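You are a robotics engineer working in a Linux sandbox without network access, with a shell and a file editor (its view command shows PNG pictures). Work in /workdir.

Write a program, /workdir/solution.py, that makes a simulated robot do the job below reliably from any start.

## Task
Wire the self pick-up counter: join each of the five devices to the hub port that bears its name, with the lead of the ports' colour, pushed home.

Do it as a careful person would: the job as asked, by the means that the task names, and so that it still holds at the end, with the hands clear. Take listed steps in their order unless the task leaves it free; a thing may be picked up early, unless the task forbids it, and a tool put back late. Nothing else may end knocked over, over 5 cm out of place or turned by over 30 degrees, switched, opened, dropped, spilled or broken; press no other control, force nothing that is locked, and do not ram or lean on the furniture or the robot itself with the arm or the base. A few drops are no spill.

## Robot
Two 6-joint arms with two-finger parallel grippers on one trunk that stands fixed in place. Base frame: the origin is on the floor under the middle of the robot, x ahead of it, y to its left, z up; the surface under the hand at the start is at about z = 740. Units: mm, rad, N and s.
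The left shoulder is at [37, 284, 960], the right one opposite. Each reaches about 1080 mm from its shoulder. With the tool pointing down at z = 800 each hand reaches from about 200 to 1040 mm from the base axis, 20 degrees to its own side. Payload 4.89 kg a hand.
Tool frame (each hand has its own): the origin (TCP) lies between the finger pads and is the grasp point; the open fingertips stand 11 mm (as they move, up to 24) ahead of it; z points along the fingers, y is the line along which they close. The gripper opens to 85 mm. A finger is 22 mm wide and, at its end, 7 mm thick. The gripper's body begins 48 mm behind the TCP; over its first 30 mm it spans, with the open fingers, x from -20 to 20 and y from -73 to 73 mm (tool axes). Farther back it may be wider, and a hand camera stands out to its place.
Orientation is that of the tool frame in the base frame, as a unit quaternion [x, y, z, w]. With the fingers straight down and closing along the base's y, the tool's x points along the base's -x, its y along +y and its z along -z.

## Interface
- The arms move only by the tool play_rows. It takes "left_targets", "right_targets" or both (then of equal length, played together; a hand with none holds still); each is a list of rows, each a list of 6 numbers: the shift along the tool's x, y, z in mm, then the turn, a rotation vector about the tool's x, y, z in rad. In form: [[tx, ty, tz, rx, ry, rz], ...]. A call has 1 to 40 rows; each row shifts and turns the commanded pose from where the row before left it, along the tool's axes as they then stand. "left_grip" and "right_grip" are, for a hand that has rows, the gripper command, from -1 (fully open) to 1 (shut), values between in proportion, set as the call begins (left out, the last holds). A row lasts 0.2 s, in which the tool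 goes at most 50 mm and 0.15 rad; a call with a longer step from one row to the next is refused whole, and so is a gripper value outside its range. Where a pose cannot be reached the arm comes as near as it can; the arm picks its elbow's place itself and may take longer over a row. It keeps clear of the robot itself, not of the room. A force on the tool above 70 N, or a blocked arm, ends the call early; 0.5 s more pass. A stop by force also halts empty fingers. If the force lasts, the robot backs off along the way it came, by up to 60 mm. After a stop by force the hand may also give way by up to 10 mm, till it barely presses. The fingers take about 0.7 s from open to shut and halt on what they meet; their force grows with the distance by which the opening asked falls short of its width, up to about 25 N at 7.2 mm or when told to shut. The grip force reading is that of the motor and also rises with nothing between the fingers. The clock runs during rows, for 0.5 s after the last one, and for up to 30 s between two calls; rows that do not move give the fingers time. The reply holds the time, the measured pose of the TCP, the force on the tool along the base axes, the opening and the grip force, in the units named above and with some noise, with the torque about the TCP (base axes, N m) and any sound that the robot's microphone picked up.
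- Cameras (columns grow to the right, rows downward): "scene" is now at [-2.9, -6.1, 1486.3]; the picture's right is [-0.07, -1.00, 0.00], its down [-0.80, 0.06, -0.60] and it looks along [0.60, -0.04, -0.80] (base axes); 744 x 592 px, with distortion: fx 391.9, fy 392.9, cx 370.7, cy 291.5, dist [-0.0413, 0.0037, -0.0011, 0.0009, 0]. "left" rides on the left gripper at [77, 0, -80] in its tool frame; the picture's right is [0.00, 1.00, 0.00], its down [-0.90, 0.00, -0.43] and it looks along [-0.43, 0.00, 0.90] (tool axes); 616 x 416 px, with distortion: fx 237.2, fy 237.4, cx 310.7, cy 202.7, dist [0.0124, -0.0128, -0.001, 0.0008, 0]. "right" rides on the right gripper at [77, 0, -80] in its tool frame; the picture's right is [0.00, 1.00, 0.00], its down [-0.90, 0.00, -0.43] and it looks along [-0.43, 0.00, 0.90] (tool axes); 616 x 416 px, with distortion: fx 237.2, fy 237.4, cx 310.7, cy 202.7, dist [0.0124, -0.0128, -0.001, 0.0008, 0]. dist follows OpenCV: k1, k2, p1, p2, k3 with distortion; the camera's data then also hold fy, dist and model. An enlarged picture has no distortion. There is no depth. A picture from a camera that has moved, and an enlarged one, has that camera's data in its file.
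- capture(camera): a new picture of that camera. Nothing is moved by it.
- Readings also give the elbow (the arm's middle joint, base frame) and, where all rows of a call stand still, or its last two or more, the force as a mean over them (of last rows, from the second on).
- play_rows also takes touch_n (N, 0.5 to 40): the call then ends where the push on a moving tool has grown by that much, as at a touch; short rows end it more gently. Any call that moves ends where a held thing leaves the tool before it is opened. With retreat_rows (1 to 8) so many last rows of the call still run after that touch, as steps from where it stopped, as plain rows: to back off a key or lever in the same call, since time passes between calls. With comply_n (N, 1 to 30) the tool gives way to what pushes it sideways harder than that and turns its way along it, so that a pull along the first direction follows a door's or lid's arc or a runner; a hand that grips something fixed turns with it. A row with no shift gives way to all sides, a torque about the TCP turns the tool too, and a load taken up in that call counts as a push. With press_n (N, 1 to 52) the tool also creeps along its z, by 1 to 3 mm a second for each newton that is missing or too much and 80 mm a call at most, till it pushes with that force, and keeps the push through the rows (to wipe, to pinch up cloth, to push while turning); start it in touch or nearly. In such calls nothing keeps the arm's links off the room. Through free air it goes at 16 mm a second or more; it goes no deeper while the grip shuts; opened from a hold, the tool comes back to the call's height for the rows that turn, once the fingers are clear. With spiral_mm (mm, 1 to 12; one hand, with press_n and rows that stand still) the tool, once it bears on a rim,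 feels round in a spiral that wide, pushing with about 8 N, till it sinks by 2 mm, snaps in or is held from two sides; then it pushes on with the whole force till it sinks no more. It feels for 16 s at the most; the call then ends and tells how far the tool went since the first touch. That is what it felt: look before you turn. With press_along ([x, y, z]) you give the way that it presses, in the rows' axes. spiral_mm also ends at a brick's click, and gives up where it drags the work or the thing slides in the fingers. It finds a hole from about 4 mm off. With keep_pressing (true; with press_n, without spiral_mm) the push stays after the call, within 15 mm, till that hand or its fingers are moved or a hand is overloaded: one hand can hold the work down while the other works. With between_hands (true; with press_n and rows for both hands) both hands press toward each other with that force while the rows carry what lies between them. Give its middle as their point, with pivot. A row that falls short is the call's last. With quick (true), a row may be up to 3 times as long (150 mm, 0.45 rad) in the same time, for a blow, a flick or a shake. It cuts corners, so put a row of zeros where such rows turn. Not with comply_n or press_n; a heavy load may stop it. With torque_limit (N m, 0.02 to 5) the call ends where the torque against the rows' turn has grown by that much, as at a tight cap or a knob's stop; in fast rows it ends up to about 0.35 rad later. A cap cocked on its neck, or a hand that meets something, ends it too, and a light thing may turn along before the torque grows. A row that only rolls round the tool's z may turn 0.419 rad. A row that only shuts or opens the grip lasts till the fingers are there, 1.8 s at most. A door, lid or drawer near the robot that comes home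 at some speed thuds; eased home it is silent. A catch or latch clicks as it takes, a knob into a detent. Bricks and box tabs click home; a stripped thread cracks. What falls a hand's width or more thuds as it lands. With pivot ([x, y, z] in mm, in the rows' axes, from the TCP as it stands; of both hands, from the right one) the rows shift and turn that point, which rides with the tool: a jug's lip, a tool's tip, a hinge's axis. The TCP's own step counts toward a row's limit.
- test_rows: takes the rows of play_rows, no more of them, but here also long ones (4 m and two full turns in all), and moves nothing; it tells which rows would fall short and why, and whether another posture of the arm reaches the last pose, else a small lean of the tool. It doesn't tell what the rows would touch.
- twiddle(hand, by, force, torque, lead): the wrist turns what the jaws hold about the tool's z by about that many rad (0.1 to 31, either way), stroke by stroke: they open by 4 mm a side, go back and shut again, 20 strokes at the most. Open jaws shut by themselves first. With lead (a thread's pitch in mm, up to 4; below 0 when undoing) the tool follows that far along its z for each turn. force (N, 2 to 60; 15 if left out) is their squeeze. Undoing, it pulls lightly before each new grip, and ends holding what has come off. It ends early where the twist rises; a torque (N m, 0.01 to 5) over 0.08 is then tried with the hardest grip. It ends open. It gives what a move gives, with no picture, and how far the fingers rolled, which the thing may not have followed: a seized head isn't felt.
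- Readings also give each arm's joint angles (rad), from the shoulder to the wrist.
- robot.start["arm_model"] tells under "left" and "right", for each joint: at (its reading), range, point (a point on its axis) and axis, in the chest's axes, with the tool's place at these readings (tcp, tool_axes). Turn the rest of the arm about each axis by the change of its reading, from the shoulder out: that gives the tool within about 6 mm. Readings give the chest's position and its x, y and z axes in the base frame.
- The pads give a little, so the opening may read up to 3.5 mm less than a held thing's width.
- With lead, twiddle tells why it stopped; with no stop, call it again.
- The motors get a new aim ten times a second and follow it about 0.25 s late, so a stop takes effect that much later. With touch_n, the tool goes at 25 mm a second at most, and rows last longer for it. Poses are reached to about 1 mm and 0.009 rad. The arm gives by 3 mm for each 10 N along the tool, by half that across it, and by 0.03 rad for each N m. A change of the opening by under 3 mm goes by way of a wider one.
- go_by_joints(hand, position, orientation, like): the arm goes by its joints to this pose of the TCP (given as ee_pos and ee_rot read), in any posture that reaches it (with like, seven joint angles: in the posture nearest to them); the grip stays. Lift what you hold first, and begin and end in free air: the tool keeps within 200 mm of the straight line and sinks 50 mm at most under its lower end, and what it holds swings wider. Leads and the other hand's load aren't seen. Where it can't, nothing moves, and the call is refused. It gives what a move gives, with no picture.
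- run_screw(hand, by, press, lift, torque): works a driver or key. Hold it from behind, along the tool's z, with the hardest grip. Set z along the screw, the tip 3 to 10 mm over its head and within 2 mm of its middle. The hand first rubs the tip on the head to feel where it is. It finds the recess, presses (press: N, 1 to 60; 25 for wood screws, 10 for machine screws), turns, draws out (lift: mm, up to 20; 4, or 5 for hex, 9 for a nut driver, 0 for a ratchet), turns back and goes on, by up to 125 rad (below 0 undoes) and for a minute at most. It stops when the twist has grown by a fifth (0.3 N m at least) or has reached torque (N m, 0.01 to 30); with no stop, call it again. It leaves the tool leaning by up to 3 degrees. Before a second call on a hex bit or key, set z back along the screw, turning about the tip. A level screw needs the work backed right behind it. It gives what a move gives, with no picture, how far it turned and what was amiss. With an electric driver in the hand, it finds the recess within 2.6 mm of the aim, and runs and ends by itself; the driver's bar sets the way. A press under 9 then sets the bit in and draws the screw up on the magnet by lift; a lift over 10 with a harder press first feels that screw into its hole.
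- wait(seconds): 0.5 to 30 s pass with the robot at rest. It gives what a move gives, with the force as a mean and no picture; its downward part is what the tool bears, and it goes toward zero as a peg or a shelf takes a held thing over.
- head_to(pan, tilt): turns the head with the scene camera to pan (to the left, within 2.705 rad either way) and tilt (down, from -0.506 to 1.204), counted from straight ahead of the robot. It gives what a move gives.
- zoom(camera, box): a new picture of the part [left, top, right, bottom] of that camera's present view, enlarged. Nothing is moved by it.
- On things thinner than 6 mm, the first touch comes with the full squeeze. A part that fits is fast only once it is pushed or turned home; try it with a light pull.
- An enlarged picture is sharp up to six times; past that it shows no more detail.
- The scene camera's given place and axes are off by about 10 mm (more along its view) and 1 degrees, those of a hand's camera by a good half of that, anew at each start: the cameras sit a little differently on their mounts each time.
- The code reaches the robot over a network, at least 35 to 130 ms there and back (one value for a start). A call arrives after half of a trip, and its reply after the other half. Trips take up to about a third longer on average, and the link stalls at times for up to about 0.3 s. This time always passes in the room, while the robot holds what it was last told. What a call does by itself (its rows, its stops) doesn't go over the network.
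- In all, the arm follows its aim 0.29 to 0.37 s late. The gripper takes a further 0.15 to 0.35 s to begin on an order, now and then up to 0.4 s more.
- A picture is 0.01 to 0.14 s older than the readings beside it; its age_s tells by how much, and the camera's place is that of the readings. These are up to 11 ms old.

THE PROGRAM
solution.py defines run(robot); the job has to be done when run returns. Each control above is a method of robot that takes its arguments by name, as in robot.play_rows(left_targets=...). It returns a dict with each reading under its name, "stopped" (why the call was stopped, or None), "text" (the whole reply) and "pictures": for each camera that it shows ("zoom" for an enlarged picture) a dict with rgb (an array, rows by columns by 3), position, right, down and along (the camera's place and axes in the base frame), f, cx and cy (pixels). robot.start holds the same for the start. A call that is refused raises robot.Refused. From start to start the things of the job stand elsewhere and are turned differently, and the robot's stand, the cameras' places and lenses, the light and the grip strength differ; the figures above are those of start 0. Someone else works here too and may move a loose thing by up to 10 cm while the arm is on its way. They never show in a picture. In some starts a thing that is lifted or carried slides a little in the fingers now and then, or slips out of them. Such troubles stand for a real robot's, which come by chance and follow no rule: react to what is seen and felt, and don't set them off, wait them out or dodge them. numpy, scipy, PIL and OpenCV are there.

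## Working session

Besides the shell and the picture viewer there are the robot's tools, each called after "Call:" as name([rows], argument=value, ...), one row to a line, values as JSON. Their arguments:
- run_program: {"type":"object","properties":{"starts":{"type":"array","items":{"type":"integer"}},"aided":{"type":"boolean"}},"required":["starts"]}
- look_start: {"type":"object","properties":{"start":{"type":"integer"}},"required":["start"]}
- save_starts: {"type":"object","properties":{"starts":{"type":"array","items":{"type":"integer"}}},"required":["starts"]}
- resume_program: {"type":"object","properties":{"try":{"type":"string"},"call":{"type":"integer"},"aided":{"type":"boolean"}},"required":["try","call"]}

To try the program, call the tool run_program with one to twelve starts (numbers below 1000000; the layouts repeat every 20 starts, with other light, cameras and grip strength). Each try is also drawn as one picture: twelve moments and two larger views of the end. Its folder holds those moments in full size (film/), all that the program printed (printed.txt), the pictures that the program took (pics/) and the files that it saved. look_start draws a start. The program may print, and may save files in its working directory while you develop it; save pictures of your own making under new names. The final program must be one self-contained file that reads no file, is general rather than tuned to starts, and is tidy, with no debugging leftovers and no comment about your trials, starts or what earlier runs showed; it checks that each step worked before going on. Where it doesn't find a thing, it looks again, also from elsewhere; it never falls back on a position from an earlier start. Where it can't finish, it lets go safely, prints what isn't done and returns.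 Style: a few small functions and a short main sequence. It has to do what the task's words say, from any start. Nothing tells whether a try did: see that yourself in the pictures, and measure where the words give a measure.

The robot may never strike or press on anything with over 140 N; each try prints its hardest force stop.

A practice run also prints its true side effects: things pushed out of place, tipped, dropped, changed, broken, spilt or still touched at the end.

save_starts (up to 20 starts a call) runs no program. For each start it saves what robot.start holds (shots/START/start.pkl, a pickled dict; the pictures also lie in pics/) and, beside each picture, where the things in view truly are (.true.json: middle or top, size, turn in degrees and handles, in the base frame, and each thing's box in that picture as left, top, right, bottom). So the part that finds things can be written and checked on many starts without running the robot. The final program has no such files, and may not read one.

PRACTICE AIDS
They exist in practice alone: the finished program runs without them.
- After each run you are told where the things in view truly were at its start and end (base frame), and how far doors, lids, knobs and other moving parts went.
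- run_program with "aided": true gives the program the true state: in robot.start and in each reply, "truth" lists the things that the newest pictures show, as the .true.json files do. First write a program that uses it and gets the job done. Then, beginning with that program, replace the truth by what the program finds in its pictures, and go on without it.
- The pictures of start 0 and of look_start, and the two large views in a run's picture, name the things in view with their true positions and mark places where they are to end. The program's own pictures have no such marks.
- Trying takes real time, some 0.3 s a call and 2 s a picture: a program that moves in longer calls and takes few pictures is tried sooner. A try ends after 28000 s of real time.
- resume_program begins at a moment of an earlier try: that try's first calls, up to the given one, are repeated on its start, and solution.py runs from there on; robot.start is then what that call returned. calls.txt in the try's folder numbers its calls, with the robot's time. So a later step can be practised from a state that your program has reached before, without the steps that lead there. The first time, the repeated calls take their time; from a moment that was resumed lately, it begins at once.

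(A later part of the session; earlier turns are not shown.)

Call:
run_program(starts=[200,201,202,203,204,205,206,207,208,209], aided=false)

```text
start 200: the program ran to its end; ended at 549 s after 294 calls; force stops 0; side effects: none; picture: runs/037_start200/film.png
truly, at the start (base frame, mm): red lead middle [512.0, 51.0, 747.0]; red plug middle [557.0, 289.0, 746.0], turned -16.0 degrees; red plug middle [586.0, -165.0, 748.0], turned -138.0 degrees; purple lead middle [542.0, -67.0, 742.0]; purple plug middle [568.0, 161.0, 745.0], turned -9.0 degrees; purple plug middle [510.0, -294.0, 745.0], turned 173.0 degrees; yellow lead middle [513.0, -46.0, 744.0]; yellow plug middle [454.0, 187.0, 746.0], turned 11.0 degrees; yellow plug middle [597.0, -273.0, 746.0], turned -160.0 degrees; green lead middle [535.0, -156.0, 744.0]; green plug middle [489.0, 102.0, 745.0], turned 12.0 degrees; green plug middle [569.0, -417.0, 745.0], turned -171.0 degrees; white lead middle [397.0, 12.0, 742.0]; white plug middle [409.0, 272.0, 745.0], turned -2.0 degrees; white plug middle [387.0, -248.0, 745.0], turned 178.0 degrees; battery middle [511.0, -517.0, 767.0], turned -90.0 degrees
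truly, at the end (base frame, mm): red lead middle [489.0, 163.0, 755.0]; red plug middle [612.0, 265.0, 775.0], turned -90.0 degrees; red plug middle [612.0, 63.0, 775.0], turned -90.0 degrees; purple lead middle [495.0, -151.0, 760.0]; purple plug middle [611.0, -69.0, 776.0], turned -90.0 degrees; purple plug middle [612.0, -192.0, 775.0], turned -90.0 degrees; yellow lead middle [488.0, 86.0, 755.0]; yellow plug middle [613.0, 160.0, 775.0], turned -90.0 degrees; yellow plug middle [613.0, 19.0, 775.0], turned -90.0 degrees; green lead middle [494.0, -211.0, 756.0]; green plug middle [614.0, -113.0, 775.0], turned -90.0 degrees; green plug middle [614.0, -366.0, 775.0], turned -90.0 degrees; white lead middle [489.0, -153.0, 755.0]; white plug middle [610.0, -25.0, 775.0], turned -90.0 degrees; white plug middle [610.0, -281.0, 775.0], turned -90.0 degrees; tag barrel middle [421.0, -621.0, 772.0], turned -90.0 degrees
All five leads are plugged in.

start 201: the program ran to its end; ended at 509 s after 271 calls; force stops 0; side effects: none; picture: runs/037_start201/film.png
truly, at the start (base frame, mm): red lead middle [489.0, 75.0, 743.0]; red plug middle [480.0, 327.0, 746.0], turned 1.0 degrees; red plug middle [501.0, -177.0, 746.0], turned 178.0 degrees; purple lead middle [443.0, -72.0, 742.0]; purple plug middle [431.0, 160.0, 745.0], turned 4.0 degrees; purple plug middle [457.0, -303.0, 745.0], turned -177.0 degrees; yellow lead middle [451.0, 135.0, 743.0]; yellow plug middle [419.0, 376.0, 746.0], turned 7.0 degrees; yellow plug middle [467.0, -107.0, 746.0], turned 179.0 degrees; green lead middle [352.0, 66.0, 742.0]; green plug middle [331.0, 329.0, 745.0], turned 4.0 degrees; green plug middle [371.0, -197.0, 745.0], turned -176.0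 degrees; white lead middle [273.0, -25.0, 742.0]; white plug middle [277.0, 235.0, 745.0], turned -1.0 degrees; white plug middle [271.0, -285.0, 745.0], turned 179.0 degrees; battery middle [411.0, -417.0, 767.0], turned -90.0 degrees
truly, at the end (base frame, mm): red lead middle [389.0, 269.0, 754.0]; red plug middle [512.0, 365.0, 775.0], turned -90.0 degrees; red plug middle [512.0, 163.0, 775.0], turned -90.0 degrees; purple lead middle [393.0, -28.0, 757.0]; purple plug middle [511.0, 31.0, 775.0], turned -90.0 degrees; purple plug middle [511.0, -92.0, 775.0], turned -90.0 degrees; yellow lead middle [386.0, 187.0, 756.0]; yellow plug middle [514.0, 260.0, 775.0], turned -90.0 degrees; yellow plug middle [514.0, 119.0, 775.0], turned -90.0 degrees; green lead middle [387.0, -143.0, 754.0]; green plug middle [514.0, -13.0, 775.0], turned -90.0 degrees; green plug middle [514.0, -266.0, 775.0], turned -90.0 degrees; white lead middle [388.0, -55.0, 757.0]; white plug middle [510.0, 75.0, 775.0], turned -90.0 degrees; white plug middle [510.0, -181.0, 775.0], turned -90.0 degrees; battery middle [411.0, -573.0, 767.0], turned -90.0 degrees
All five leads are plugged in.

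start 202: the program ran to its end; ended at 521 s after 270 calls; force stops 0; side effects: none; picture: runs/037_start202/film.png
truly, at the start (base frame, mm): red lead middle [420.0, 9.0, 743.0]; red plug middle [412.0, 261.0, 746.0], turned 2.0 degrees; red plug middle [430.0, -242.0, 746.0], turned -178.0 degrees; purple lead middle [470.0, -229.0, 742.0]; purple plug middle [483.0, 2.0, 745.0], turned -3.0 degrees; purple plug middle [459.0, -460.0, 745.0], turned 177.0 degrees; yellow lead middle [358.0, -32.0, 743.0]; yellow plug middle [351.0, 211.0, 746.0], turned 1.0 degrees; yellow plug middle [363.0, -275.0, 746.0], turned -179.0 degrees; green lead middle [338.0, -199.0, 742.0]; green plug middle [325.0, 65.0, 745.0], turned 3.0 degrees; green plug middle [350.0, -462.0, 745.0], turned -177.0 degrees; white lead middle [272.0, 33.0, 742.0]; white plug middle [282.0, 293.0, 745.0], turned -2.0 degrees; white plug middle [264.0, -227.0, 745.0], turned 178.0 degrees; battery middle [411.0, -517.0, 767.0], turned -90.0 degrees
truly, at the end (base frame, mm): red lead middle [388.0, 167.0, 755.0]; red plug middle [512.0, 265.0, 775.0], turned -90.0 degrees; red plug middle [512.0, 63.0, 775.0], turned -90.0 degrees; purple lead middle [395.0, -143.0, 756.0]; purple plug middle [512.0, -69.0, 775.0], turned -90.0 degrees; purple plug middle [512.0, -192.0, 775.0], turned -90.0 degrees; yellow lead middle [386.0, 90.0, 756.0]; yellow plug middle [513.0, 160.0, 774.0], turned -90.0 degrees; yellow plug middle [513.0, 19.0, 775.0], turned -90.0 degrees; green lead middle [386.0, -242.0, 756.0]; green plug middle [514.0, -113.0, 775.0], turned -90.0 degrees; green plug middle [514.0, -366.0, 775.0], turned -90.0 degrees; white lead middle [388.0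, -157.0, 757.0]; white plug middle [510.0, -25.0, 775.0], turned -90.0 degrees; white plug middle [510.0, -281.0, 774.0], turned -90.0 degrees; battery middle [411.0, -621.0, 767.0], turned -90.0 degrees
All five leads are plugged in.

start 203: the program ran to its end; ended at 723 s after 368 calls; force stops 0; side effects: none; picture: runs/037_start203/film.png
truly, at the start (base frame, mm): red lead middle [483.0, -106.0, 743.0]; red plug middle [488.0, 146.0, 746.0], turned -1.0 degrees; red plug middle [480.0, -358.0, 746.0], turned 179.0 degrees; purple lead middle [425.0, -163.0, 742.0]; purple plug middle [422.0, 68.0, 745.0], turned -1.0 degrees; purple plug middle [419.0, -393.0, 745.0], turned 179.0 degrees; yellow lead middle [394.0, -77.0, 743.0]; yellow plug middle [345.0, 161.0, 746.0], turned 11.0 degrees; yellow plug middle [437.0, -316.0, 747.0], turned -173.0 degrees; green lead middle [340.0, -212.0, 742.0]; green plug middle [328.0, 52.0, 745.0], turned 2.0 degrees; green plug middle [351.0, -475.0, 745.0], turned -178.0 degrees; white lead middle [290.0, -4.0, 742.0]; white plug middle [283.0, 256.0, 745.0], turned 2.0 degrees; white plug middle [299.0, -264.0, 745.0], turned -178.0 degrees; battery middle [411.0, -567.0, 767.0], turned -90.0 degrees
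truly, at the end (base frame, mm): red lead middle [388.0, 113.0, 754.0]; red plug middle [512.0, 215.0, 775.0], turned -90.0 degrees; red plug middle [512.0, 13.0, 775.0], turned -90.0 degrees; purple lead middle [394.0, -178.0, 756.0]; purple plug middle [512.0, -119.0, 775.0], turned -90.0 degrees; purple plug middle [512.0, -242.0, 775.0], turned -90.0 degrees; yellow lead middle [386.0, 36.0, 756.0]; yellow plug middle [513.0, 110.0, 775.0], turned -90.0 degrees; yellow plug middle [513.0, -31.0, 775.0], turned -90.0 degrees; green lead middle [387.0, -293.0, 754.0]; green plug middle [514.0, -163.0, 775.0], turned -90.0 degrees; green plug middle [514.0, -416.0, 775.0], turned -90.0 degrees; white lead middle [388.0, -205.0, 757.0]; white plug middle [510.0, -75.0, 775.0], turned -90.0 degrees; white plug middle [510.0, -331.0, 775.0], turned -90.0 degrees; battery middle [411.0, -619.0, 767.0], turned -90.0 degrees
All five leads are plugged in.

start 204: the program ran to its end; ended at 527 s after 273 calls; force stops 0; side effects: none; picture: runs/037_start204/film.png
truly, at the start (base frame, mm): red lead middle [439.0, -20.0, 743.0]; red plug middle [437.0, 225.0, 746.0], turned 0.0 degrees; red plug middle [454.0, -258.0, 746.0], turned -158.0 degrees; purple lead middle [417.0, -156.0, 744.0]; purple plug middle [402.0, 67.0, 745.0], turned -11.0 degrees; purple plug middle [437.0, -381.0, 745.0], turned 177.0 degrees; yellow lead middle [400.0, 53.0, 743.0]; yellow plug middle [426.0, 294.0, 746.0], turned -6.0 degrees; yellow plug middle [377.0, -190.0, 746.0], turned 174.0 degrees; green lead middle [359.0, -105.0, 742.0]; green plug middle [397.0, 156.0, 745.0], turned -8.0 degrees; green plug middle [319.0, -366.0, 745.0], turned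 172.0 degrees; white lead middle [295.0, 26.0, 742.0]; white plug middle [297.0, 286.0, 745.0], turned 0.0 degrees; white plug middle [296.0, -235.0, 745.0], turned 180.0 degrees; battery middle [411.0, -517.0, 767.0], turned -90.0 degrees
truly, at the end (base frame, mm): red lead middle [392.0, 176.0, 753.0]; red plug middle [512.0, 265.0, 775.0], turned -89.0 degrees; red plug middle [512.0, 63.0, 775.0], turned -90.0 degrees; purple lead middle [396.0, -143.0, 757.0]; purple plug middle [511.0, -69.0, 775.0], turned -90.0 degrees; purple plug middle [512.0, -192.0, 775.0], turned -90.0 degrees; yellow lead middle [386.0, 92.0, 755.0]; yellow plug middle [513.0, 160.0, 775.0], turned -90.0 degrees; yellow plug middle [513.0, 19.0, 775.0], turned -90.0 degrees; green lead middle [387.0, -244.0, 754.0]; green plug middle [514.0, -113.0, 775.0], turned -90.0 degrees; green plug middle [514.0, -366.0, 775.0], turned -90.0 degrees; white lead middle [388.0, -157.0, 756.0]; white plug middle [510.0, -25.0, 775.0], turned -90.0 degrees; white plug middle [510.0, -281.0, 775.0], turned -90.0 degrees; battery middle [411.0, -621.0, 767.0], turned -90.0 degrees
All five leads are plugged in.

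start 205: the program ran to its end; ended at 584 s after 290 calls; force stops 0; side effects: none; picture: runs/037_start205/film.png
truly, at the start (base frame, mm): red lead middle [575.0, -45.0, 744.0]; red plug middle [603.0, 199.0, 746.0], turned 5.0 degrees; red plug middle [560.0, -284.0, 746.0], turned -162.0 degrees; purple lead middle [578.0, -153.0, 742.0]; purple plug middle [577.0, 78.0, 745.0], turned 0.0 degrees; purple plug middle [582.0, -383.0, 745.0], turned -179.0 degrees; yellow lead middle [517.0, 33.0, 743.0]; yellow plug middle [522.0, 276.0, 746.0], turned -1.0 degrees; yellow plug middle [510.0, -211.0, 746.0], turned 179.0 degrees; green lead middle [440.0, -12.0, 742.0]; green plug middle [467.0, 251.0, 745.0], turned -6.0 degrees; green plug middle [411.0, -274.0, 745.0], turned 174.0 degrees; white lead middle [541.0, -43.0, 742.0]; white plug middle [558.0, 217.0, 745.0], turned -4.0 degrees; white plug middle [526.0, -303.0, 745.0], turned 176.0 degrees; battery middle [561.0, -517.0, 767.0], turned -90.0 degrees
truly, at the end (base frame, mm): red lead middle [538.0, 171.0, 755.0]; red plug middle [662.0, 265.0, 775.0], turned -90.0 degrees; red plug middle [662.0, 63.0, 775.0], turned -90.0 degrees; purple lead middle [551.0, -109.0, 756.0]; purple plug middle [661.0, -68.0, 775.0], turned -91.0 degrees; purple plug middle [662.0, -192.0, 775.0], turned -90.0 degrees; yellow lead middle [536.0, 92.0, 757.0]; yellow plug middle [663.0, 160.0, 775.0], turned -90.0 degrees; yellow plug middle [664.0, 19.0, 775.0], turned -90.0 degrees; green lead middle [536.0, -243.0, 757.0]; green plug middle [664.0, -113.0, 775.0], turned -90.0 degrees; green plug middle [664.0, -366.0, 775.0], turned -90.0 degrees; white lead middle [539.0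, -157.0, 754.0]; white plug middle [660.0, -25.0, 775.0], turned -90.0 degrees; white plug middle [660.0, -281.0, 775.0], turned -90.0 degrees; tag barrel middle [471.0, -621.0, 772.0], turned -90.0 degrees
All five leads are plugged in.

start 206: the program ran to its end; ended at 599 s after 305 calls; force stops 0; side effects: none; picture: runs/037_start206/film.png
truly, at the start (base frame, mm): red lead middle [599.0, 47.0, 743.0]; red plug middle [576.0, 296.0, 746.0], turned 3.0 degrees; red plug middle [592.0, -203.0, 746.0], turned 172.0 degrees; purple lead middle [633.0, -129.0, 742.0]; purple plug middle [638.0, 103.0, 745.0], turned -1.0 degrees; purple plug middle [629.0, -360.0, 745.0], turned 179.0 degrees; yellow lead middle [559.0, -35.0, 743.0]; yellow plug middle [514.0, 203.0, 746.0], turned 17.0 degrees; yellow plug middle [581.0, -277.0, 746.0], turned -178.0 degrees; green lead middle [445.0, -99.0, 742.0]; green plug middle [475.0, 163.0, 745.0], turned -7.0 degrees; green plug middle [415.0, -361.0, 745.0], turned 173.0 degrees; white lead middle [433.0, 10.0, 742.0]; white plug middle [449.0, 270.0, 745.0], turned -3.0 degrees; white plug middle [419.0, -250.0, 745.0], turned 177.0 degrees; battery middle [561.0, -517.0, 767.0], turned -90.0 degrees
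truly, at the end (base frame, mm): red lead middle [539.0, 171.0, 754.0]; red plug middle [661.0, 265.0, 775.0], turned -90.0 degrees; red plug middle [662.0, 63.0, 775.0], turned -90.0 degrees; purple lead middle [550.0, -162.0, 758.0]; purple plug middle [662.0, -69.0, 775.0], turned -90.0 degrees; purple plug middle [662.0, -192.0, 775.0], turned -90.0 degrees; yellow lead middle [537.0, 91.0, 757.0]; yellow plug middle [663.0, 160.0, 775.0], turned -90.0 degrees; yellow plug middle [663.0, 19.0, 775.0], turned -90.0 degrees; green lead middle [537.0, -238.0, 755.0]; green plug middle [664.0, -113.0, 775.0], turned -89.0 degrees; green plug middle [664.0, -366.0, 775.0], turned -90.0 degrees; white lead middle [538.0, -146.0, 756.0]; white plug middle [660.0, -25.0, 775.0], turned -90.0 degrees; white plug middle [660.0, -281.0, 775.0], turned -90.0 degrees; tag barrel middle [471.0, -621.0, 772.0], turned -90.0 degrees
All five leads are plugged in.

start 207: the program ran to its end; ended at 500 s after 271 calls; force stops 0; side effects: none; picture: runs/037_start207/film.png
truly, at the start (base frame, mm): red lead middle [406.0, 174.0, 743.0]; red plug middle [398.0, 425.0, 746.0], turned 1.0 degrees; red plug middle [410.0, -78.0, 746.0], turned -179.0 degrees; purple lead middle [384.0, -8.0, 742.0]; purple plug middle [375.0, 223.0, 745.0], turned 2.0 degrees; purple plug middle [394.0, -239.0, 745.0], turned -178.0 degrees; yellow lead middle [324.0, 163.0, 743.0]; yellow plug middle [341.0, 405.0, 746.0], turned -4.0 degrees; yellow plug middle [306.0, -80.0, 746.0], turned 176.0 degrees; green lead middle [342.0, -37.0, 743.0]; green plug middle [404.0, 217.0, 746.0], turned -23.0 degrees; green plug middle [331.0, -298.0, 745.0], turned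 -180.0 degrees; white lead middle [234.0, 161.0, 742.0]; white plug middle [245.0, -99.0, 745.0], turned -178.0 degrees
truly, at the end (base frame, mm): red lead middle [338.0, 317.0, 755.0]; red plug middle [462.0, 415.0, 775.0], turned -90.0 degrees; red plug middle [462.0, 213.0, 775.0], turned -90.0 degrees; purple lead middle [343.0, 4.0, 758.0]; purple plug middle [461.0, 81.0, 775.0], turned -90.0 degrees; purple plug middle [461.0, -42.0, 775.0], turned -90.0 degrees; yellow lead middle [336.0, 240.0, 756.0]; yellow plug middle [464.0, 310.0, 775.0], turned -90.0 degrees; yellow plug middle [463.0, 169.0, 775.0], turned -90.0 degrees; green lead middle [337.0, -88.0, 755.0]; green plug middle [464.0, 37.0, 775.0], turned -90.0 degrees; green plug middle [464.0, -216.0, 775.0], turned -90.0 degrees; white lead middle [339.0, 1.0, 757.0]; white plug middle [460.0, 125.0, 775.0], turned -90.0 degrees; white plug middle [460.0, -131.0, 775.0], turned -90.0 degrees; battery middle [361.0, -523.0, 767.0], turned -90.0 degrees
All five leads are plugged in.

start 208: the program ran to its end; ended at 631 s after 314 calls; force stops 0; side effects: none; picture: runs/037_start208/film.png
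truly, at the start (base frame, mm): red lead middle [500.0, -11.0, 743.0]; red plug middle [531.0, 236.0, 746.0], turned -7.0 degrees; red plug middle [472.0, -258.0, 746.0], turned 178.0 degrees; purple lead middle [504.0, -45.0, 742.0]; purple plug middle [469.0, 182.0, 745.0], turned 5.0 degrees; purple plug middle [530.0, -272.0, 745.0], turned -179.0 degrees; yellow lead middle [406.0, -57.0, 744.0]; yellow plug middle [403.0, 187.0, 746.0], turned -1.0 degrees; yellow plug middle [386.0, -298.0, 747.0], turned 168.0 degrees; green lead middle [406.0, -190.0, 742.0]; green plug middle [368.0, 72.0, 745.0], turned 8.0 degrees; green plug middle [443.0, -451.0, 745.0], turned -172.0 degrees; white lead middle [322.0, -33.0, 742.0]; white plug middle [327.0, 227.0, 745.0], turned -1.0 degrees; white plug middle [320.0, -294.0, 745.0], turned 179.0 degrees; battery middle [461.0, -517.0, 767.0], turned -90.0 degrees
truly, at the end (base frame, mm): red lead middle [439.0, 168.0, 755.0]; red plug middle [562.0, 265.0, 775.0], turned -90.0 degrees; red plug middle [562.0, 63.0, 775.0], turned -90.0 degrees; purple lead middle [445.0, -127.0, 755.0]; purple plug middle [561.0, -69.0, 774.0], turned -90.0 degrees; purple plug middle [561.0, -192.0, 775.0], turned -90.0 degrees; yellow lead middle [436.0, 81.0, 756.0]; yellow plug middle [563.0, 159.0, 774.0], turned -88.0 degrees; yellow plug middle [563.0, 19.0, 775.0], turned -90.0 degrees; green lead middle [436.0, -242.0, 755.0]; green plug middle [564.0, -113.0, 775.0], turned -90.0 degrees; green plug middle [564.0, -366.0, 775.0], turned -90.0 degrees; white lead middle [438.0, -156.0, 757.0]; white plug middle [560.0, -25.0, 775.0], turned -90.0 degrees; white plug middle [560.0, -281.0, 774.0], turned -90.0 degrees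; battery middle [461.0, -621.0, 767.0], turned -90.0 degrees
All five leads are plugged in.

start 209: the program ran to its end; ended at 512 s after 272 calls; force stops 0; side effects: none; picture: runs/037_start209/film.png
truly, at the start (base frame, mm): red lead middle [555.0, 50.0, 743.0]; red plug middle [524.0, 299.0, 746.0], turned 7.0 degrees; red plug middle [588.0, -200.0, 746.0], turned -173.0 degrees; purple lead middle [494.0, -122.0, 742.0]; purple plug middle [519.0, 109.0, 745.0], turned -6.0 degrees; purple plug middle [470.0, -352.0, 745.0], turned 174.0 degrees; yellow lead middle [459.0, 97.0, 743.0]; yellow plug middle [432.0, 339.0, 746.0], turned 6.0 degrees; yellow plug middle [481.0, -145.0, 746.0], turned -174.0 degrees; green lead middle [412.0, -57.0, 742.0]; green plug middle [434.0, 199.0, 745.0], turned 10.0 degrees; green plug middle [389.0, -314.0, 745.0], turned -179.0 degrees; white lead middle [403.0, 8.0, 743.0]; white plug middle [378.0, 266.0, 745.0], turned 6.0 degrees; white plug middle [452.0, -248.0, 745.0], turned -172.0 degrees; battery middle [511.0, -467.0, 767.0], turned -90.0 degrees
truly, at the end (base frame, mm): red lead middle [489.0, 218.0, 754.0]; red plug middle [612.0, 315.0, 774.0], turned -90.0 degrees; red plug middle [612.0, 113.0, 775.0], turned -90.0 degrees; purple lead middle [494.0, -81.0, 756.0]; purple plug middle [611.0, -19.0, 775.0], turned -90.0 degrees; purple plug middle [611.0, -142.0, 775.0], turned -90.0 degrees; yellow lead middle [486.0, 139.0, 756.0]; yellow plug middle [613.0, 210.0, 775.0], turned -90.0 degrees; yellow plug middle [614.0, 69.0, 775.0], turned -90.0 degrees; green lead middle [486.0, -193.0, 756.0]; green plug middle [614.0, -63.0, 775.0], turned -90.0 degrees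; green plug middle [614.0, -316.0, 775.0], turned -90.0 degrees; white lead middle [489.0, -108.0, 756.0]; white plug middle [610.0, 25.0, 775.0], turned -90.0 degrees; white plug middle [610.0, -231.0, 775.0], turned -90.0 degrees; tag barrel middle [421.0, -623.0, 772.0], turned -90.0 degrees
All five leads are plugged in.
```

```bash
cd /workdir && md5sum solution.py tmp/final_a.py && wc -l solution.py && ls runs | tail -15
```

```text
8750af895c225512af179ea4ce1da612  solution.py
8750af895c225512af179ea4ce1da612  tmp/final_a.py
1010 solution.py
036_start1034
036_start1040
036_start1041
036_start1068
036_start112
037_start200
037_start201
037_start202
037_start203
037_start204
037_start205
037_start206
037_start207
037_start208
037_start209
```

```bash
cd /workdir && sed -n 1,520p solution.py
```

```text
"""Wires the pick-up counter: each lead joins a device to the hub port of the same colour.

The hand cameras find the rack and the plugs. A lead's first plug is drawn outward and goes into its device,
its second one is folded back to the hub. The table is looked over after every step. Units are mm, rad and N.
"""
from collections import namedtuple
from functools import lru_cache
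from itertools import product

import cv2
import numpy as np
from numpy.lib.stride_tricks import sliding_window_view
from scipy.optimize import least_squares
from scipy.spatial.transform import Rotation
from scipy.special import expit

UP = np.array([0., 0., 1.])
HANDS = ('left', 'right')
STILL = [0.] * 6
TABLE_Z = 740.
FINGER_REACH = 23.7
TILTS = (0., .3, .5)
MOST_TRIES, MOST_ROUNDS, MOST_CHECKS = 6, 45, 4
HANG_LANES = (170., 150., 185., 160.)

# The rack: each port's colour and its place along the front, to the left of the hub's middle.
PORTS = [('red', 290.), ('yellow', 185.), ('red', 88.), ('yellow', 44.), ('white', 0.),
         ('purple', -44.), ('green', -88.), ('purple', -167.), ('white', -256.), ('green', -341.)]
HUB, LEFT_LEADS = range(2, 7), ('yellow', 'red')
PORT_RISE = 35.
PORT_PLATE = (23.1, 19.1)
RACK_SPAN, RACK_HEIGHT = (-378., 328.), 80.
# The part of the table where leads can lie: how far out from the front, and from where to where along it.
MAT = (310., -468., 400.)
# How far to the left or right a lead is drawn by one plug to bring its other plug in front of the hub.
DRAW_LEFT, DRAW_RIGHT = 580., -497.

# A plug is a boot, a block and a metal tip in a line.
Shape = namedtuple('Shape', 'width height tip')
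PLUGS = {'red': Shape(12., 12., 10.), 'yellow': Shape(15., 13., 13.), 'white': Shape(14., 10., 6.),
         'purple': Shape(17., 10., 9.), 'green': Shape(11., 11., 14.)}
BLOCK, BOOT, ROUNDING, WHITE_TOP = 28., 10., 2.8, 5.
YAWS = np.radians(np.arange(-180, 180, 10))


def mate(index):
    """The other port of the same colour."""
    return next(other for other, (colour, _) in enumerate(PORTS) if colour == PORTS[index][0] and other != index)


def device_port(colour):
    return next(index for index, (other, _) in enumerate(PORTS) if other == colour and index not in HUB)


def outward(colour):
    """1 if a lead's device stands left of the hub, -1 if right of it."""
    return 1 if colour in LEFT_LEADS else -1


def turn(axis, angle):
    return Rotation.from_rotvec(np.asarray(axis, float) * angle).as_matrix()


def heading(yaw):
    return np.array([np.cos(yaw), np.sin(yaw), 0.])


def pointing_down(yaw, tilt=0.):
    """The tool's axes with the fingers down and the camera looking towards yaw, the wrist leaning back by tilt."""
    return turn(UP, yaw) @ np.diag([-1., 1., -1.]) @ turn([0, 1, 0], -tilt)


def rotvec(matrix):
    return Rotation.from_matrix(matrix).as_rotvec()


# ---------------------------------------------------------------- arms and cameras

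class Picture:
    """An undistorted picture and its camera, which rides on a carrier (place, axes) at a mount."""

    def __init__(self, data, carrier, mount):
        self.f, self.centre = data['f'], np.array([data['cx'], data['cy']])
        self.carrier = carrier
        self.set_mount(mount)
        self.rgb = unclip(data['rgb'], self.f / (self.place[2] - TABLE_Z))

    def set_mount(self, mount):
        place, axes = self.carrier
        self.place, self.axes = place + axes @ mount[:3], axes @ turn(mount[3:], 1)

    def project(self, points):
        local = (np.asarray(points) - self.place) @ self.axes
        return local[..., :2] / np.maximum(local[..., 2:], 1) * self.f + self.centre

    def shows(self, points):
        pixels = self.project(points)
        return ((pixels >= 0) & (pixels <= np.array(self.rgb.shape[1::-1]) - 1)).all(axis=-1)

    def sample(self, points, image=None):
        pixels = self.project(points).astype(np.float32)
        return cv2.remap(self.rgb if image is None else image, pixels[..., 0], pixels[..., 1], cv2.INTER_LINEAR)


def unclip(rgb, pixels_per_mm):
    """Gives narrow things that are too bright for the camera the bluish tint by which the white lead is known."""
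    rgb, size = np.array(rgb, np.float32), int(19 * pixels_per_mm)
    narrow = cv2.morphologyEx(rgb.max(axis=-1), cv2.MORPH_TOPHAT, np.ones((size, size)))
    rgb[..., 2] += 30 * np.clip((rgb[..., 2] - 245) / 8, 0, 1) * np.clip((narrow - 8) / 10, 0, 1)
    return rgb


def given_mount(data, place, axes):
    """The camera's pose as its picture gives it, as a shift and a turn in a carrier's axes."""
    camera_axes = np.column_stack([data['right'], data['down'], data['along']])
    return np.r_[(data['position'] - place) @ axes, rotvec(axes.T @ camera_axes)]


def plane_grid(middle, across, down, width, height, step):
    """The points of a rectangle in space, laid out like a picture's pixels."""
    columns, rows = (np.arange(-round(size / 2 / step), round(size / 2 / step) + 1) * step for size in (width, height))
    return middle + columns[None, :, None] * across + rows[:, None, None] * down


class Arm:
    """One arm with its gripper and camera, moved by poses (place, axes) in the base frame."""

    def __init__(self, robot, name):
        self.robot, self.name = robot, name
        self.side = 1 if name == 'left' else -1
        self.reply, self.lens = robot.start, robot.start['pictures'][name]
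        self.aim, self.aim_axes = self.place, self.axes
        self.mount = self.given_mount = given_mount(self.lens, self.place, self.axes)

    def read(self, what):
        return np.array(self.reply[f'{self.name}_{what}'], float)

    def heard(self, sound):
        return sound in str(self.reply.get('heard', ''))

    @property
    def place(self):
        return self.read('ee_pos')

    @property
    def axes(self):
        return Rotation.from_quat(self.read('ee_rot')).as_matrix()

    def rows_through(self, stops, step, angle):
        """The rows from the commanded pose through stops, each a place or a pose, and the pose they end at."""
        rows, place, axes = [], self.aim, self.aim_axes
        for stop in stops:
            goal, goal_axes = stop if isinstance(stop, tuple) else (stop, axes)
            shift, swing = (goal - place) @ axes, rotvec(axes.T @ goal_axes)
            count = int(max(1, np.ceil(np.linalg.norm(shift) / step), np.ceil(np.linalg.norm(swing) / angle)))
            rows += [(np.r_[shift @ turn(swing, i / count), swing] / count).tolist() for i in range(count)]
            place, axes = goal, goal_axes
        return rows, place, axes

    def reaches(self, *stops):
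        rows = self.rows_through(stops, 200., .8)[0]
        try:
            return 'fall short' not in self.robot.test_rows(**{f'{self.name}_targets': rows})['text']
        except self.robot.Refused:
            return False

    def move(self, *stops, step=40., rest=0, opening=None, **options):
        """Goes through stops; tells whether nothing stopped it."""
        rows, self.aim, self.aim_axes = self.rows_through(stops, step, .12)
        rows += [STILL] * rest
        if opening is not None:
            options[f'{self.name}_grip'] = float(np.clip(1 - opening / 42.5, -1, 1))
        for first in range(0, len(rows), 40):
            self.reply = self.robot.play_rows(**{f'{self.name}_targets': rows[first:first + 40]}, **options)
            if self.reply['stopped'] or 'out of reach' in self.reply['text'] or 'press_n' in options:
                self.aim, self.aim_axes = self.place, self.axes
                return False
        self.track()
        return True

    def track(self):
        """The joints move in small steps, so the commanded pose is kept as a mean of the readings in free air."""
        if np.linalg.norm(self.read('force')) < 3:
            gain = .35 if np.linalg.norm(self.place - self.aim) < 10 else 1
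            self.aim = self.aim + gain * (self.place - self.aim)
            self.aim_axes = self.aim_axes @ turn(rotvec(self.aim_axes.T @ self.axes), gain)

    def travel(self, place, yaw):
        """Goes through free air with open fingers, first turning a wrist that is near its end back."""
        wrist = self.read('joint angles')[-1]
        unwound = self.aim_axes @ turn(UP, wrist - np.clip(wrist, -1.7, 1.7))
        self.move((self.aim, unwound), (place, pointing_down(yaw)), rest=1, opening=85)

    def grip(self, opening):
        self.move(rest=1, opening=opening)

    def look(self, box):
        data = self.robot.zoom(camera=self.name, box=list(box))['pictures']['zoom']
        return Picture(data, (self.place, self.axes), self.mount)

    def look_at(self, point):
        """A picture enlarged three times around a point."""
        size = np.array(self.lens['rgb'].shape[1::-1])
        corner = Picture(self.lens, (self.place, self.axes), self.mount).project(point) - size / 6
        corner = np.clip(corner, 0, size - size // 3).astype(int)
        return self.look(np.r_[corner, corner + size // 3].tolist())

    def viewpoint(self, target, azimuth, elevation, distance, roll=0.):
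        """The tool's pose at which the camera looks at target."""
        along = np.cos(elevation) * heading(azimuth) - np.sin(elevation) * UP
        right = heading(azimuth + np.pi / 2)
        axes = np.column_stack([right, np.cross(along, right), along]) @ turn(UP, roll) @ turn(self.mount[3:], -1)
        return target - distance * along - axes @ self.mount[:3], axes


# ---------------------------------------------------------------- colours

# Each colour against the table top, as log(red / green) and log(blue / green).
TINTS = {'red': (.89, .05), 'yellow': (.11, -.92), 'purple': (.23, .77), 'green': (-.59, -.35)}


def table_colour(picture, middle, size=300):
    points = plane_grid(np.r_[middle[:2], TABLE_Z], heading(0), heading(np.pi / 2), .6 * size, size, 4)
    shown = picture.shows(points)
    return np.median(picture.sample(points)[shown] if shown.any() else picture.rgb.reshape(-1, 3), axis=0)


def likeness(rgb, table, colour):
    """How much each pixel has of a colour: about 1 for the pure colour, 0 for any other."""
    ratio = np.log((rgb + 4) / (table + 4))
    red, blue = ratio[..., 0] - ratio[..., 1], ratio[..., 2] - ratio[..., 1]
    a, b = np.array(TINTS[colour]) / np.dot(TINTS[colour], TINTS[colour])
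    return np.clip(red * a + blue * b - 1.2 * np.abs(red * b - blue * a), 0, 1).astype(np.float32)


def lead_maps(rgb, table):
    """For each lead, how far each pixel belongs to it. White is a little bluer than the table, and not dark."""
    maps = {colour: likeness(rgb, table, colour) for colour in TINTS}
    ratio = np.log((rgb + 4) / (table + 4))
    white = np.minimum.reduce([(ratio[..., 2] - ratio[..., 0] - .02) / .1, (ratio.mean(axis=-1) + .55) / .25,
                               (.22 - np.maximum.reduce([maps[c] for c in ('red', 'yellow', 'green')])) / .1,
                               (.3 - maps['purple']) / .1])
    lit = np.clip((ratio.max(axis=-1) + 1.4) / .3, 0, 1)
    maps = {colour: np.clip((match - .12) / .42, 0, 1) * lit for colour, match in maps.items()}
    return {**maps, 'white': np.clip(white, 0, 1).astype(np.float32)}


def own_and_other(maps, colour):
    return maps[colour], np.maximum.reduce([match for other, match in maps.items() if other != colour])


# ---------------------------------------------------------------- the rack

class Rack:
    """The row of devices; its origin is the hub's middle port."""

    def __init__(self, pose):
        self.pose = np.array(pose, float)
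        self.origin, self.yaw = self.pose[:3], self.pose[3]
        self.inward, self.left = heading(self.yaw), heading(self.yaw + np.pi / 2)
        self.table_z = self.origin[2] - PORT_RISE

    def point(self, out, along, rise):
        """The point that far out from the front, to the left of the origin, and over the table."""
        return self.origin - out * self.inward + along * self.left + (rise - PORT_RISE) * UP

    def port(self, index):
        return self.point(0, PORTS[index][1], PORT_RISE)

    def locate(self, point):
        """How far out from the front and how far to the left a point lies."""
        return (self.origin - point) @ self.inward, (point - self.origin) @ self.left


def spot_rack(picture):
    """Roughly finds the row of coloured ports in a wide picture, or returns None."""
    step, middle = 2., np.array([600., 0., TABLE_Z + PORT_RISE])
    table = table_colour(picture, middle - [130, 0, 0])
    best = (0, None)
    for yaw in np.radians(np.arange(-15, 15.1, 1.5)):
        points = plane_grid(middle, heading(yaw + np.pi / 2), heading(yaw), 1400, 700, step)
        rgb = picture.sample(points)
        maps = {colour: cv2.blur(likeness(rgb, table, colour), (9, 7)) for colour in TINTS}
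        score = np.mean([np.roll(np.minimum(cv2.dilate(maps[colour], np.ones((3, 5))), .25), -round(along / step), 1)
                         for colour, along in PORTS if colour in TINTS], axis=0)
        score = cv2.blur(score, (3, 3)) / .25
        if score.max() > best[0]:
            best = (score.max(), np.r_[points[np.unravel_index(score.argmax(), score.shape)], yaw])
    return Rack(best[1]) if best[0] > .62 else None


def port_by_colour(picture, rack, index):
    """The pixel at the middle of a port's plate, looked for widely by its colour."""
    points = plane_grid(rack.port(index), rack.left, UP, 76, 70, 1.)
    if PORTS[index][0] not in TINTS or picture.shows(points).mean() < .8:
        return None
    table = table_colour(picture, rack.point(100, PORTS[index][1], 0))
    match = np.minimum(likeness(picture.sample(points), table, PORTS[index][0]), .35) / .35
    inner, outer = cv2.blur(match, (23, 19)), cv2.blur(match, (33, 29))
    score = cv2.GaussianBlur(2 * inner - outer, (0, 0), 1.5)
    return picture.project(points[np.unravel_index(score.argmax(), score.shape)]) if score.max() > .35 else None


def port_by_edges(picture, rack, index):
    """The pixel at the middle of a port's plate, measured closely by its four edges."""
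    step, (width, height) = .2, PORT_PLATE
    points = plane_grid(rack.port(index), rack.left, UP, width + 9, height + 9, step)
    if not picture.shows(points).all():
        return None
    patch = cv2.GaussianBlur(picture.sample(points), (0, 0), 1.5)
    offsets = []
    for image, size, other in ((patch, width, height), (patch.transpose(1, 0, 2), height, width)):
        row, band = len(image) // 2, int((other / 2 - 5) / step)
        slope = np.linalg.norm(np.gradient(image[row - band:row + band + 1].mean(axis=0), axis=0), axis=1)
        places = (np.arange(len(slope)) - len(slope) // 2) * step
        shifts = np.arange(-3, 3.01, .05)
        low, high = (np.interp(shifts + sign * size / 2, places, slope) for sign in (-1, 1))
        fit = np.sqrt(low * high)
        if fit.max() < 1.2 or abs(shifts[fit.argmax()]) > 2.8:
            return None
        weight = np.maximum(fit - .7 * fit.max(), 0) * (np.abs(shifts - shifts[fit.argmax()]) < 1)
        offsets.append(shifts @ weight / weight.sum())
    return picture.project(rack.port(index) + offsets[0] * rack.left + offsets[1] * UP)


def adjust(arms, views, rack, finder, tolerance):
    """Fits the rack's pose and both cameras' mounts to the ports seen; also returns the misfits."""
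    seen = [(arm, picture, index, finder(picture, rack, index))
            for arm, picture in views for index in range(len(PORTS))]
    seen = [sight for sight in seen if sight[3] is not None]

    def apply(values):
        for number, arm in enumerate(arms):
            arm.mount = values[4 + 6 * number:10 + 6 * number]
        for arm, picture in views:
            picture.set_mount(arm.mount)
        return Rack(values[:4])

    def misfits(values):
        trial = apply(values)
        priors = [(arm.mount - arm.given_mount) / [30, 30, 30, .04, .04, .04] for arm in arms]
        priors.append([(trial.table_z - TABLE_Z) / 4])
        return np.concatenate([(picture.project(trial.port(index)) - pixel) / tolerance
                               for _, picture, index, pixel in seen] + priors)

    fit = least_squares(misfits, np.concatenate([rack.pose] + [arm.mount for arm in arms]),
                        loss='soft_l1' if tolerance > 1 else 'cauchy', x_scale='jac')
    errors = np.hypot(*fit.fun[:2 * len(seen)].reshape(-1, 2).T) * tolerance
    return apply(fit.x), [(arm, index, error) for (arm, _, index, _), error in zip(seen, errors)]


def measure_rack(arms, rack):
    """Looks at the ports from several sides with each hand, which also calibrates the hands' cameras."""
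    views = []
    for arm in arms:
        for along, azimuth, elevation, roll in ((250, .0, .75, .0), (140, .45, .6, -.25), (20, -.4, .65, .3),
                                                (0, .3, .5, .35), (100, -.1, .85, -.4)):
            target = rack.point(0, arm.side * along - 25, PORT_RISE - 12)
            arm.move(arm.viewpoint(target, rack.yaw + arm.side * azimuth, elevation, 215, arm.side * roll), rest=3)
            views.append((arm, arm.look((126, 10, 496, 260))))
        park(arm)
    for finder, tolerance in ((port_by_colour, 3), (port_by_colour, 3), (port_by_edges, 1), (port_by_edges, .5)):
        rack, misfits = adjust(arms, views, rack, finder, tolerance)
    good = min(sum(error < 1.5 for seer, _, error in misfits if seer is arm) for arm in arms)
    return rack if good >= 10 else None


def park(arm):
    place = np.array([420., arm.side * 640, 1060])
    if np.linalg.norm(arm.place - place) > 20:
        arm.travel(place, 0)


def find_rack(robot, arms):
    """Finds the rack with the head's camera, looking again from other angles if need be, and measures it."""
    for arm in arms:
        park(arm)
    for angles in (None, (0., .85), (.25, 1.), (-.25, 1.)):
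        if angles:
            robot.head_to(pan=angles[0], tilt=angles[1])
        data = robot.zoom(camera='scene', box=[110, 90, 634, 507])['pictures']['zoom']
        base = np.zeros(3), np.eye(3)
        rack = spot_rack(Picture(data, base, given_mount(data, *base)))
        rack = rack and measure_rack(arms, rack)
        if rack:
            return rack
    return None


# ---------------------------------------------------------------- loose plugs

class Plug:
    """A plug's pose: its block's middle, then yaw, pitch and roll. Its x axis points to the tip."""

    def __init__(self, colour, pose, doubt=0., cover=0.):
        self.colour, self.shape, self.pose = colour, PLUGS[colour], np.array(pose, float)
        self.place, self.yaw = self.pose[:3], self.pose[3]
        self.axes = Rotation.from_euler('ZYX', self.pose[3:]).as_matrix()
        self.doubt, self.cover = doubt, cover

    def parts(self):
        return [self.place + part @ self.axes.T for part in plug_parts(self.colour)]


@lru_cache(maxsize=None)
def plug_parts(colour):
    """The corners of the convex parts that show a lead's colour: block, boot, cable stub, and a white one's tip."""
    width, height, tip = PLUGS[colour]
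    signs = np.array(list(product((-1, 1), repeat=3)))
    ring = np.array([[0, np.cos(angle), np.sin(angle)] for angle in np.arange(8) * np.pi / 4])
    block = np.concatenate([signs * (np.array([BLOCK, width, height]) / 2 - ROUNDING * (1 - way / np.linalg.norm(way)))
                            for way in (signs[1:] + 1) / 2])
    boot = np.r_[3.8 * ring - [BLOCK / 2 - 2, 0, 0], 2.9 * ring - [BLOCK / 2 + BOOT, 0, 0]]
    stub = np.r_[2.2 * ring - [BLOCK / 2 + BOOT - 2, 0, 0], 2.2 * ring - [BLOCK / 2 + BOOT + 5, 0, 0]]
    blade = signs * [tip / 2 + 1, 4, 1.5] + [BLOCK / 2 + tip / 2 - 1, 0, 0]
    return [block, boot, stub] + [blade] * (colour == 'white')


def outside(corners, pixels):
    """How far pixels lie outside the convex hull of corners; below zero within it."""
    hull = corners[cv2.convexHull(corners.astype(np.float32), returnPoints=False)[:, 0]]
    normals = (np.roll(hull, -1, axis=0) - hull)[:, ::-1] * [1, -1]
    normals /= np.linalg.norm(normals, axis=1, keepdims=True) + 1e-9
    return (pixels @ normals.T - (hull * normals).sum(axis=1)).max(axis=-1)


@lru_cache(maxsize=None)
def plug_templates(colour, step):
    """For each of YAWS, weights for the inside of a plug seen from above, its block alone, and the ring around it."""
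    masks = []
    for yaw in YAWS:
        grid = plane_grid(np.zeros(3), heading(0), heading(np.pi / 2), 63, 63, step).reshape(-1, 3) @ turn(UP, yaw)
        distances = [outside(part[:, :2], grid[:, :2]) for part in plug_parts(colour)]
        nearest = np.min(distances, axis=0)
        masks.append([nearest < -.5, distances[0] < -1, (nearest > 2) & (nearest < 7) & (grid[:, 0] > -26)])
    return (masks / np.sum(masks, axis=2, keepdims=True)).astype(np.float32).transpose(1, 2, 0)


def seated_plug(rack, index):
    return Plug(PORTS[index][0], np.r_[rack.point(BLOCK / 2, PORTS[index][1], PORT_RISE), rack.yaw, 0, 0])


def spot_plugs(picture, rack, middle, size, colours, seated):
    """Roughly finds the loose plugs in a square around middle, the surest first."""
    step, reach = 1.5, 21
    points = plane_grid(np.r_[middle[:2], rack.table_z + 7], heading(0), heading(np.pi / 2), size, size, step)
    out, along = rack.locate(points)
    shown = picture.shows(points) & (out > 0)
    near = shown & (out < 70)
    for index in seated:
        corners = picture.project(np.concatenate(seated_plug(rack, index).parts()))
        shown[near] &= outside(corners, picture.project(points[near])) > 2
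    allowed = shown & (out > 14) & (out < MAT[0]) & (along > MAT[1]) & (along < MAT[2])
    maps = lead_maps(picture.sample(points), table_colour(picture, middle, .6 * size))
    plugs = []
    for colour in colours:
        own, other = (match * shown for match in own_and_other(maps, colour))
        cells = allowed & (cv2.blur(own, (9, 9)) > .25) & (cv2.blur(np.maximum(own, other), (7, 7)) > .6)
        own, other = (sliding_window_view(np.pad(match, reach), (2 * reach + 1,) * 2)[cells]
                      .reshape(-1, (2 * reach + 1) ** 2) for match in (own, np.minimum(other, 1 - own)))
        inner, block, ring = plug_templates(colour, step)
        scores, covers, places = (2 * own + other) @ inner - 1.5 * own @ ring - 1, other @ block, points[cells]
        while scores.size and scores.max() > .3:
            cell, yaw = np.unravel_index(scores.argmax(), scores.shape)
            plugs.append(Plug(colour, np.r_[places[cell], YAWS[yaw], 0, 0], 1 - scores.max(), covers[cell, yaw]))
            scores[np.linalg.norm(places - places[cell], axis=1) < 22] = 0
    return sorted(plugs, key=lambda plug: plug.doubt)


def fit_plug(pictures, rack, rough):
    """Fits a plug's outline to pictures from two places; its doubt is the share of the outline that stays empty."""
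    colour, (width, height, _) = rough.colour, rough.shape

    def patches(step):
        for picture in pictures:
            points = plane_grid(rough.place, heading(rough.yaw), heading(rough.yaw + np.pi / 2), 64, 40, step)
            scale = picture.f / np.linalg.norm(rough.place - picture.place)
            rgb = picture.sample(points, cv2.GaussianBlur(picture.rgb, (0, 0), .4 * step * scale))
            own, other = own_and_other(lead_maps(rgb, table_colour(picture, rough.place, 120)), colour)
            yield picture, picture.project(points), own, 1 - cv2.dilate(other, np.ones((3, 3))), scale

    def misfits(pose, views, softness):
        parts, rows = Plug(colour, pose).parts(), []
        if colour == 'white':  # its lower sides take on the table's tint
            parts[0][:, 2] = np.maximum(parts[0][:, 2], parts[0][:, 2].max() - WHITE_TOP)
        for picture, pixels, own, weight, scale in views:
            distance = np.min([outside(picture.project(part), pixels) for part in parts], axis=0)
            rows.append(((expit(-distance / scale / softness) - own) * weight).ravel())
        return np.concatenate(rows + [[(pose[2] - rack.table_z - height / 2) / 6, 3 * pose[4], np.sin(pose[5])]])

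    def refine(pose, views, softness):
        return least_squares(misfits, pose, args=(views, softness), x_scale=[1, 1, 1, .05, .05, .1],
                             ftol=1e-3, max_nfev=25)

    coarse = list(patches(1.2))
    fits = [refine(rough.pose + [0, 0, 0, flip, 0, roll], coarse, .45) for flip in (0, np.pi) for roll in (.1, 1.4)]
    fit = refine(min(fits, key=lambda fit: fit.cost).x, list(patches(.5)), .25)
    return Plug(colour, fit.x, np.sum(np.maximum(fit.fun[:-3], 0) ** 2) * .5 ** 2 / (len(pictures) * BLOCK * width))


def lag(picture, plug, front, span, table_behind):
    """How far a plug lies behind its pose, within span, by its outline from its boot to front; and how much of its
    block another lead hides. Deep shadows count neither way."""
    step, ahead, side = .4, plug.axes[:, 0], heading(plug.yaw + np.pi / 2)
    middle, width, length = plug.place + (front - 28) / 2 * ahead, plug.shape.width + 2, front + 28
    pixels = picture.project(plane_grid(middle, side, -ahead, width, length, step))
    distances = [outside(picture.project(part), pixels) for part in plug.parts()]
    searched = plane_grid(middle - np.mean(span) * ahead, side, -ahead, width + 8, length + np.ptp(span), step)
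    rgb, table = picture.sample(searched), table_colour(picture, plug.place - table_behind * ahead, 2 * table_behind)
    own, other = own_and_other(lead_maps(rgb, table), plug.colour)
    unsure = np.maximum(other, np.clip(3.5 - 5 * rgb.max(axis=-1) / table.max(), 0, 1))
    outline, block = np.float32(np.min(distances, axis=0) < 0), np.float32(distances[0] < distances[0].min() / 3)
    misfit = cv2.matchTemplate(np.maximum(own, unsure / 2), outline, cv2.TM_SQDIFF)
    best = np.unravel_index(misfit.argmin(), misfit.shape)
    return span[0] + step * best[0], cv2.matchTemplate(other, block / block.sum(), cv2.TM_CCORR)[best]


def spot_crossings(picture, rack, middle):
    """Pairs (upper, lower) of leads that cross: the upper one fills a gap between two pieces of the lower one."""
    points = plane_grid(middle + 4 * UP, rack.left, rack.inward, 480, 270, 1.)
```

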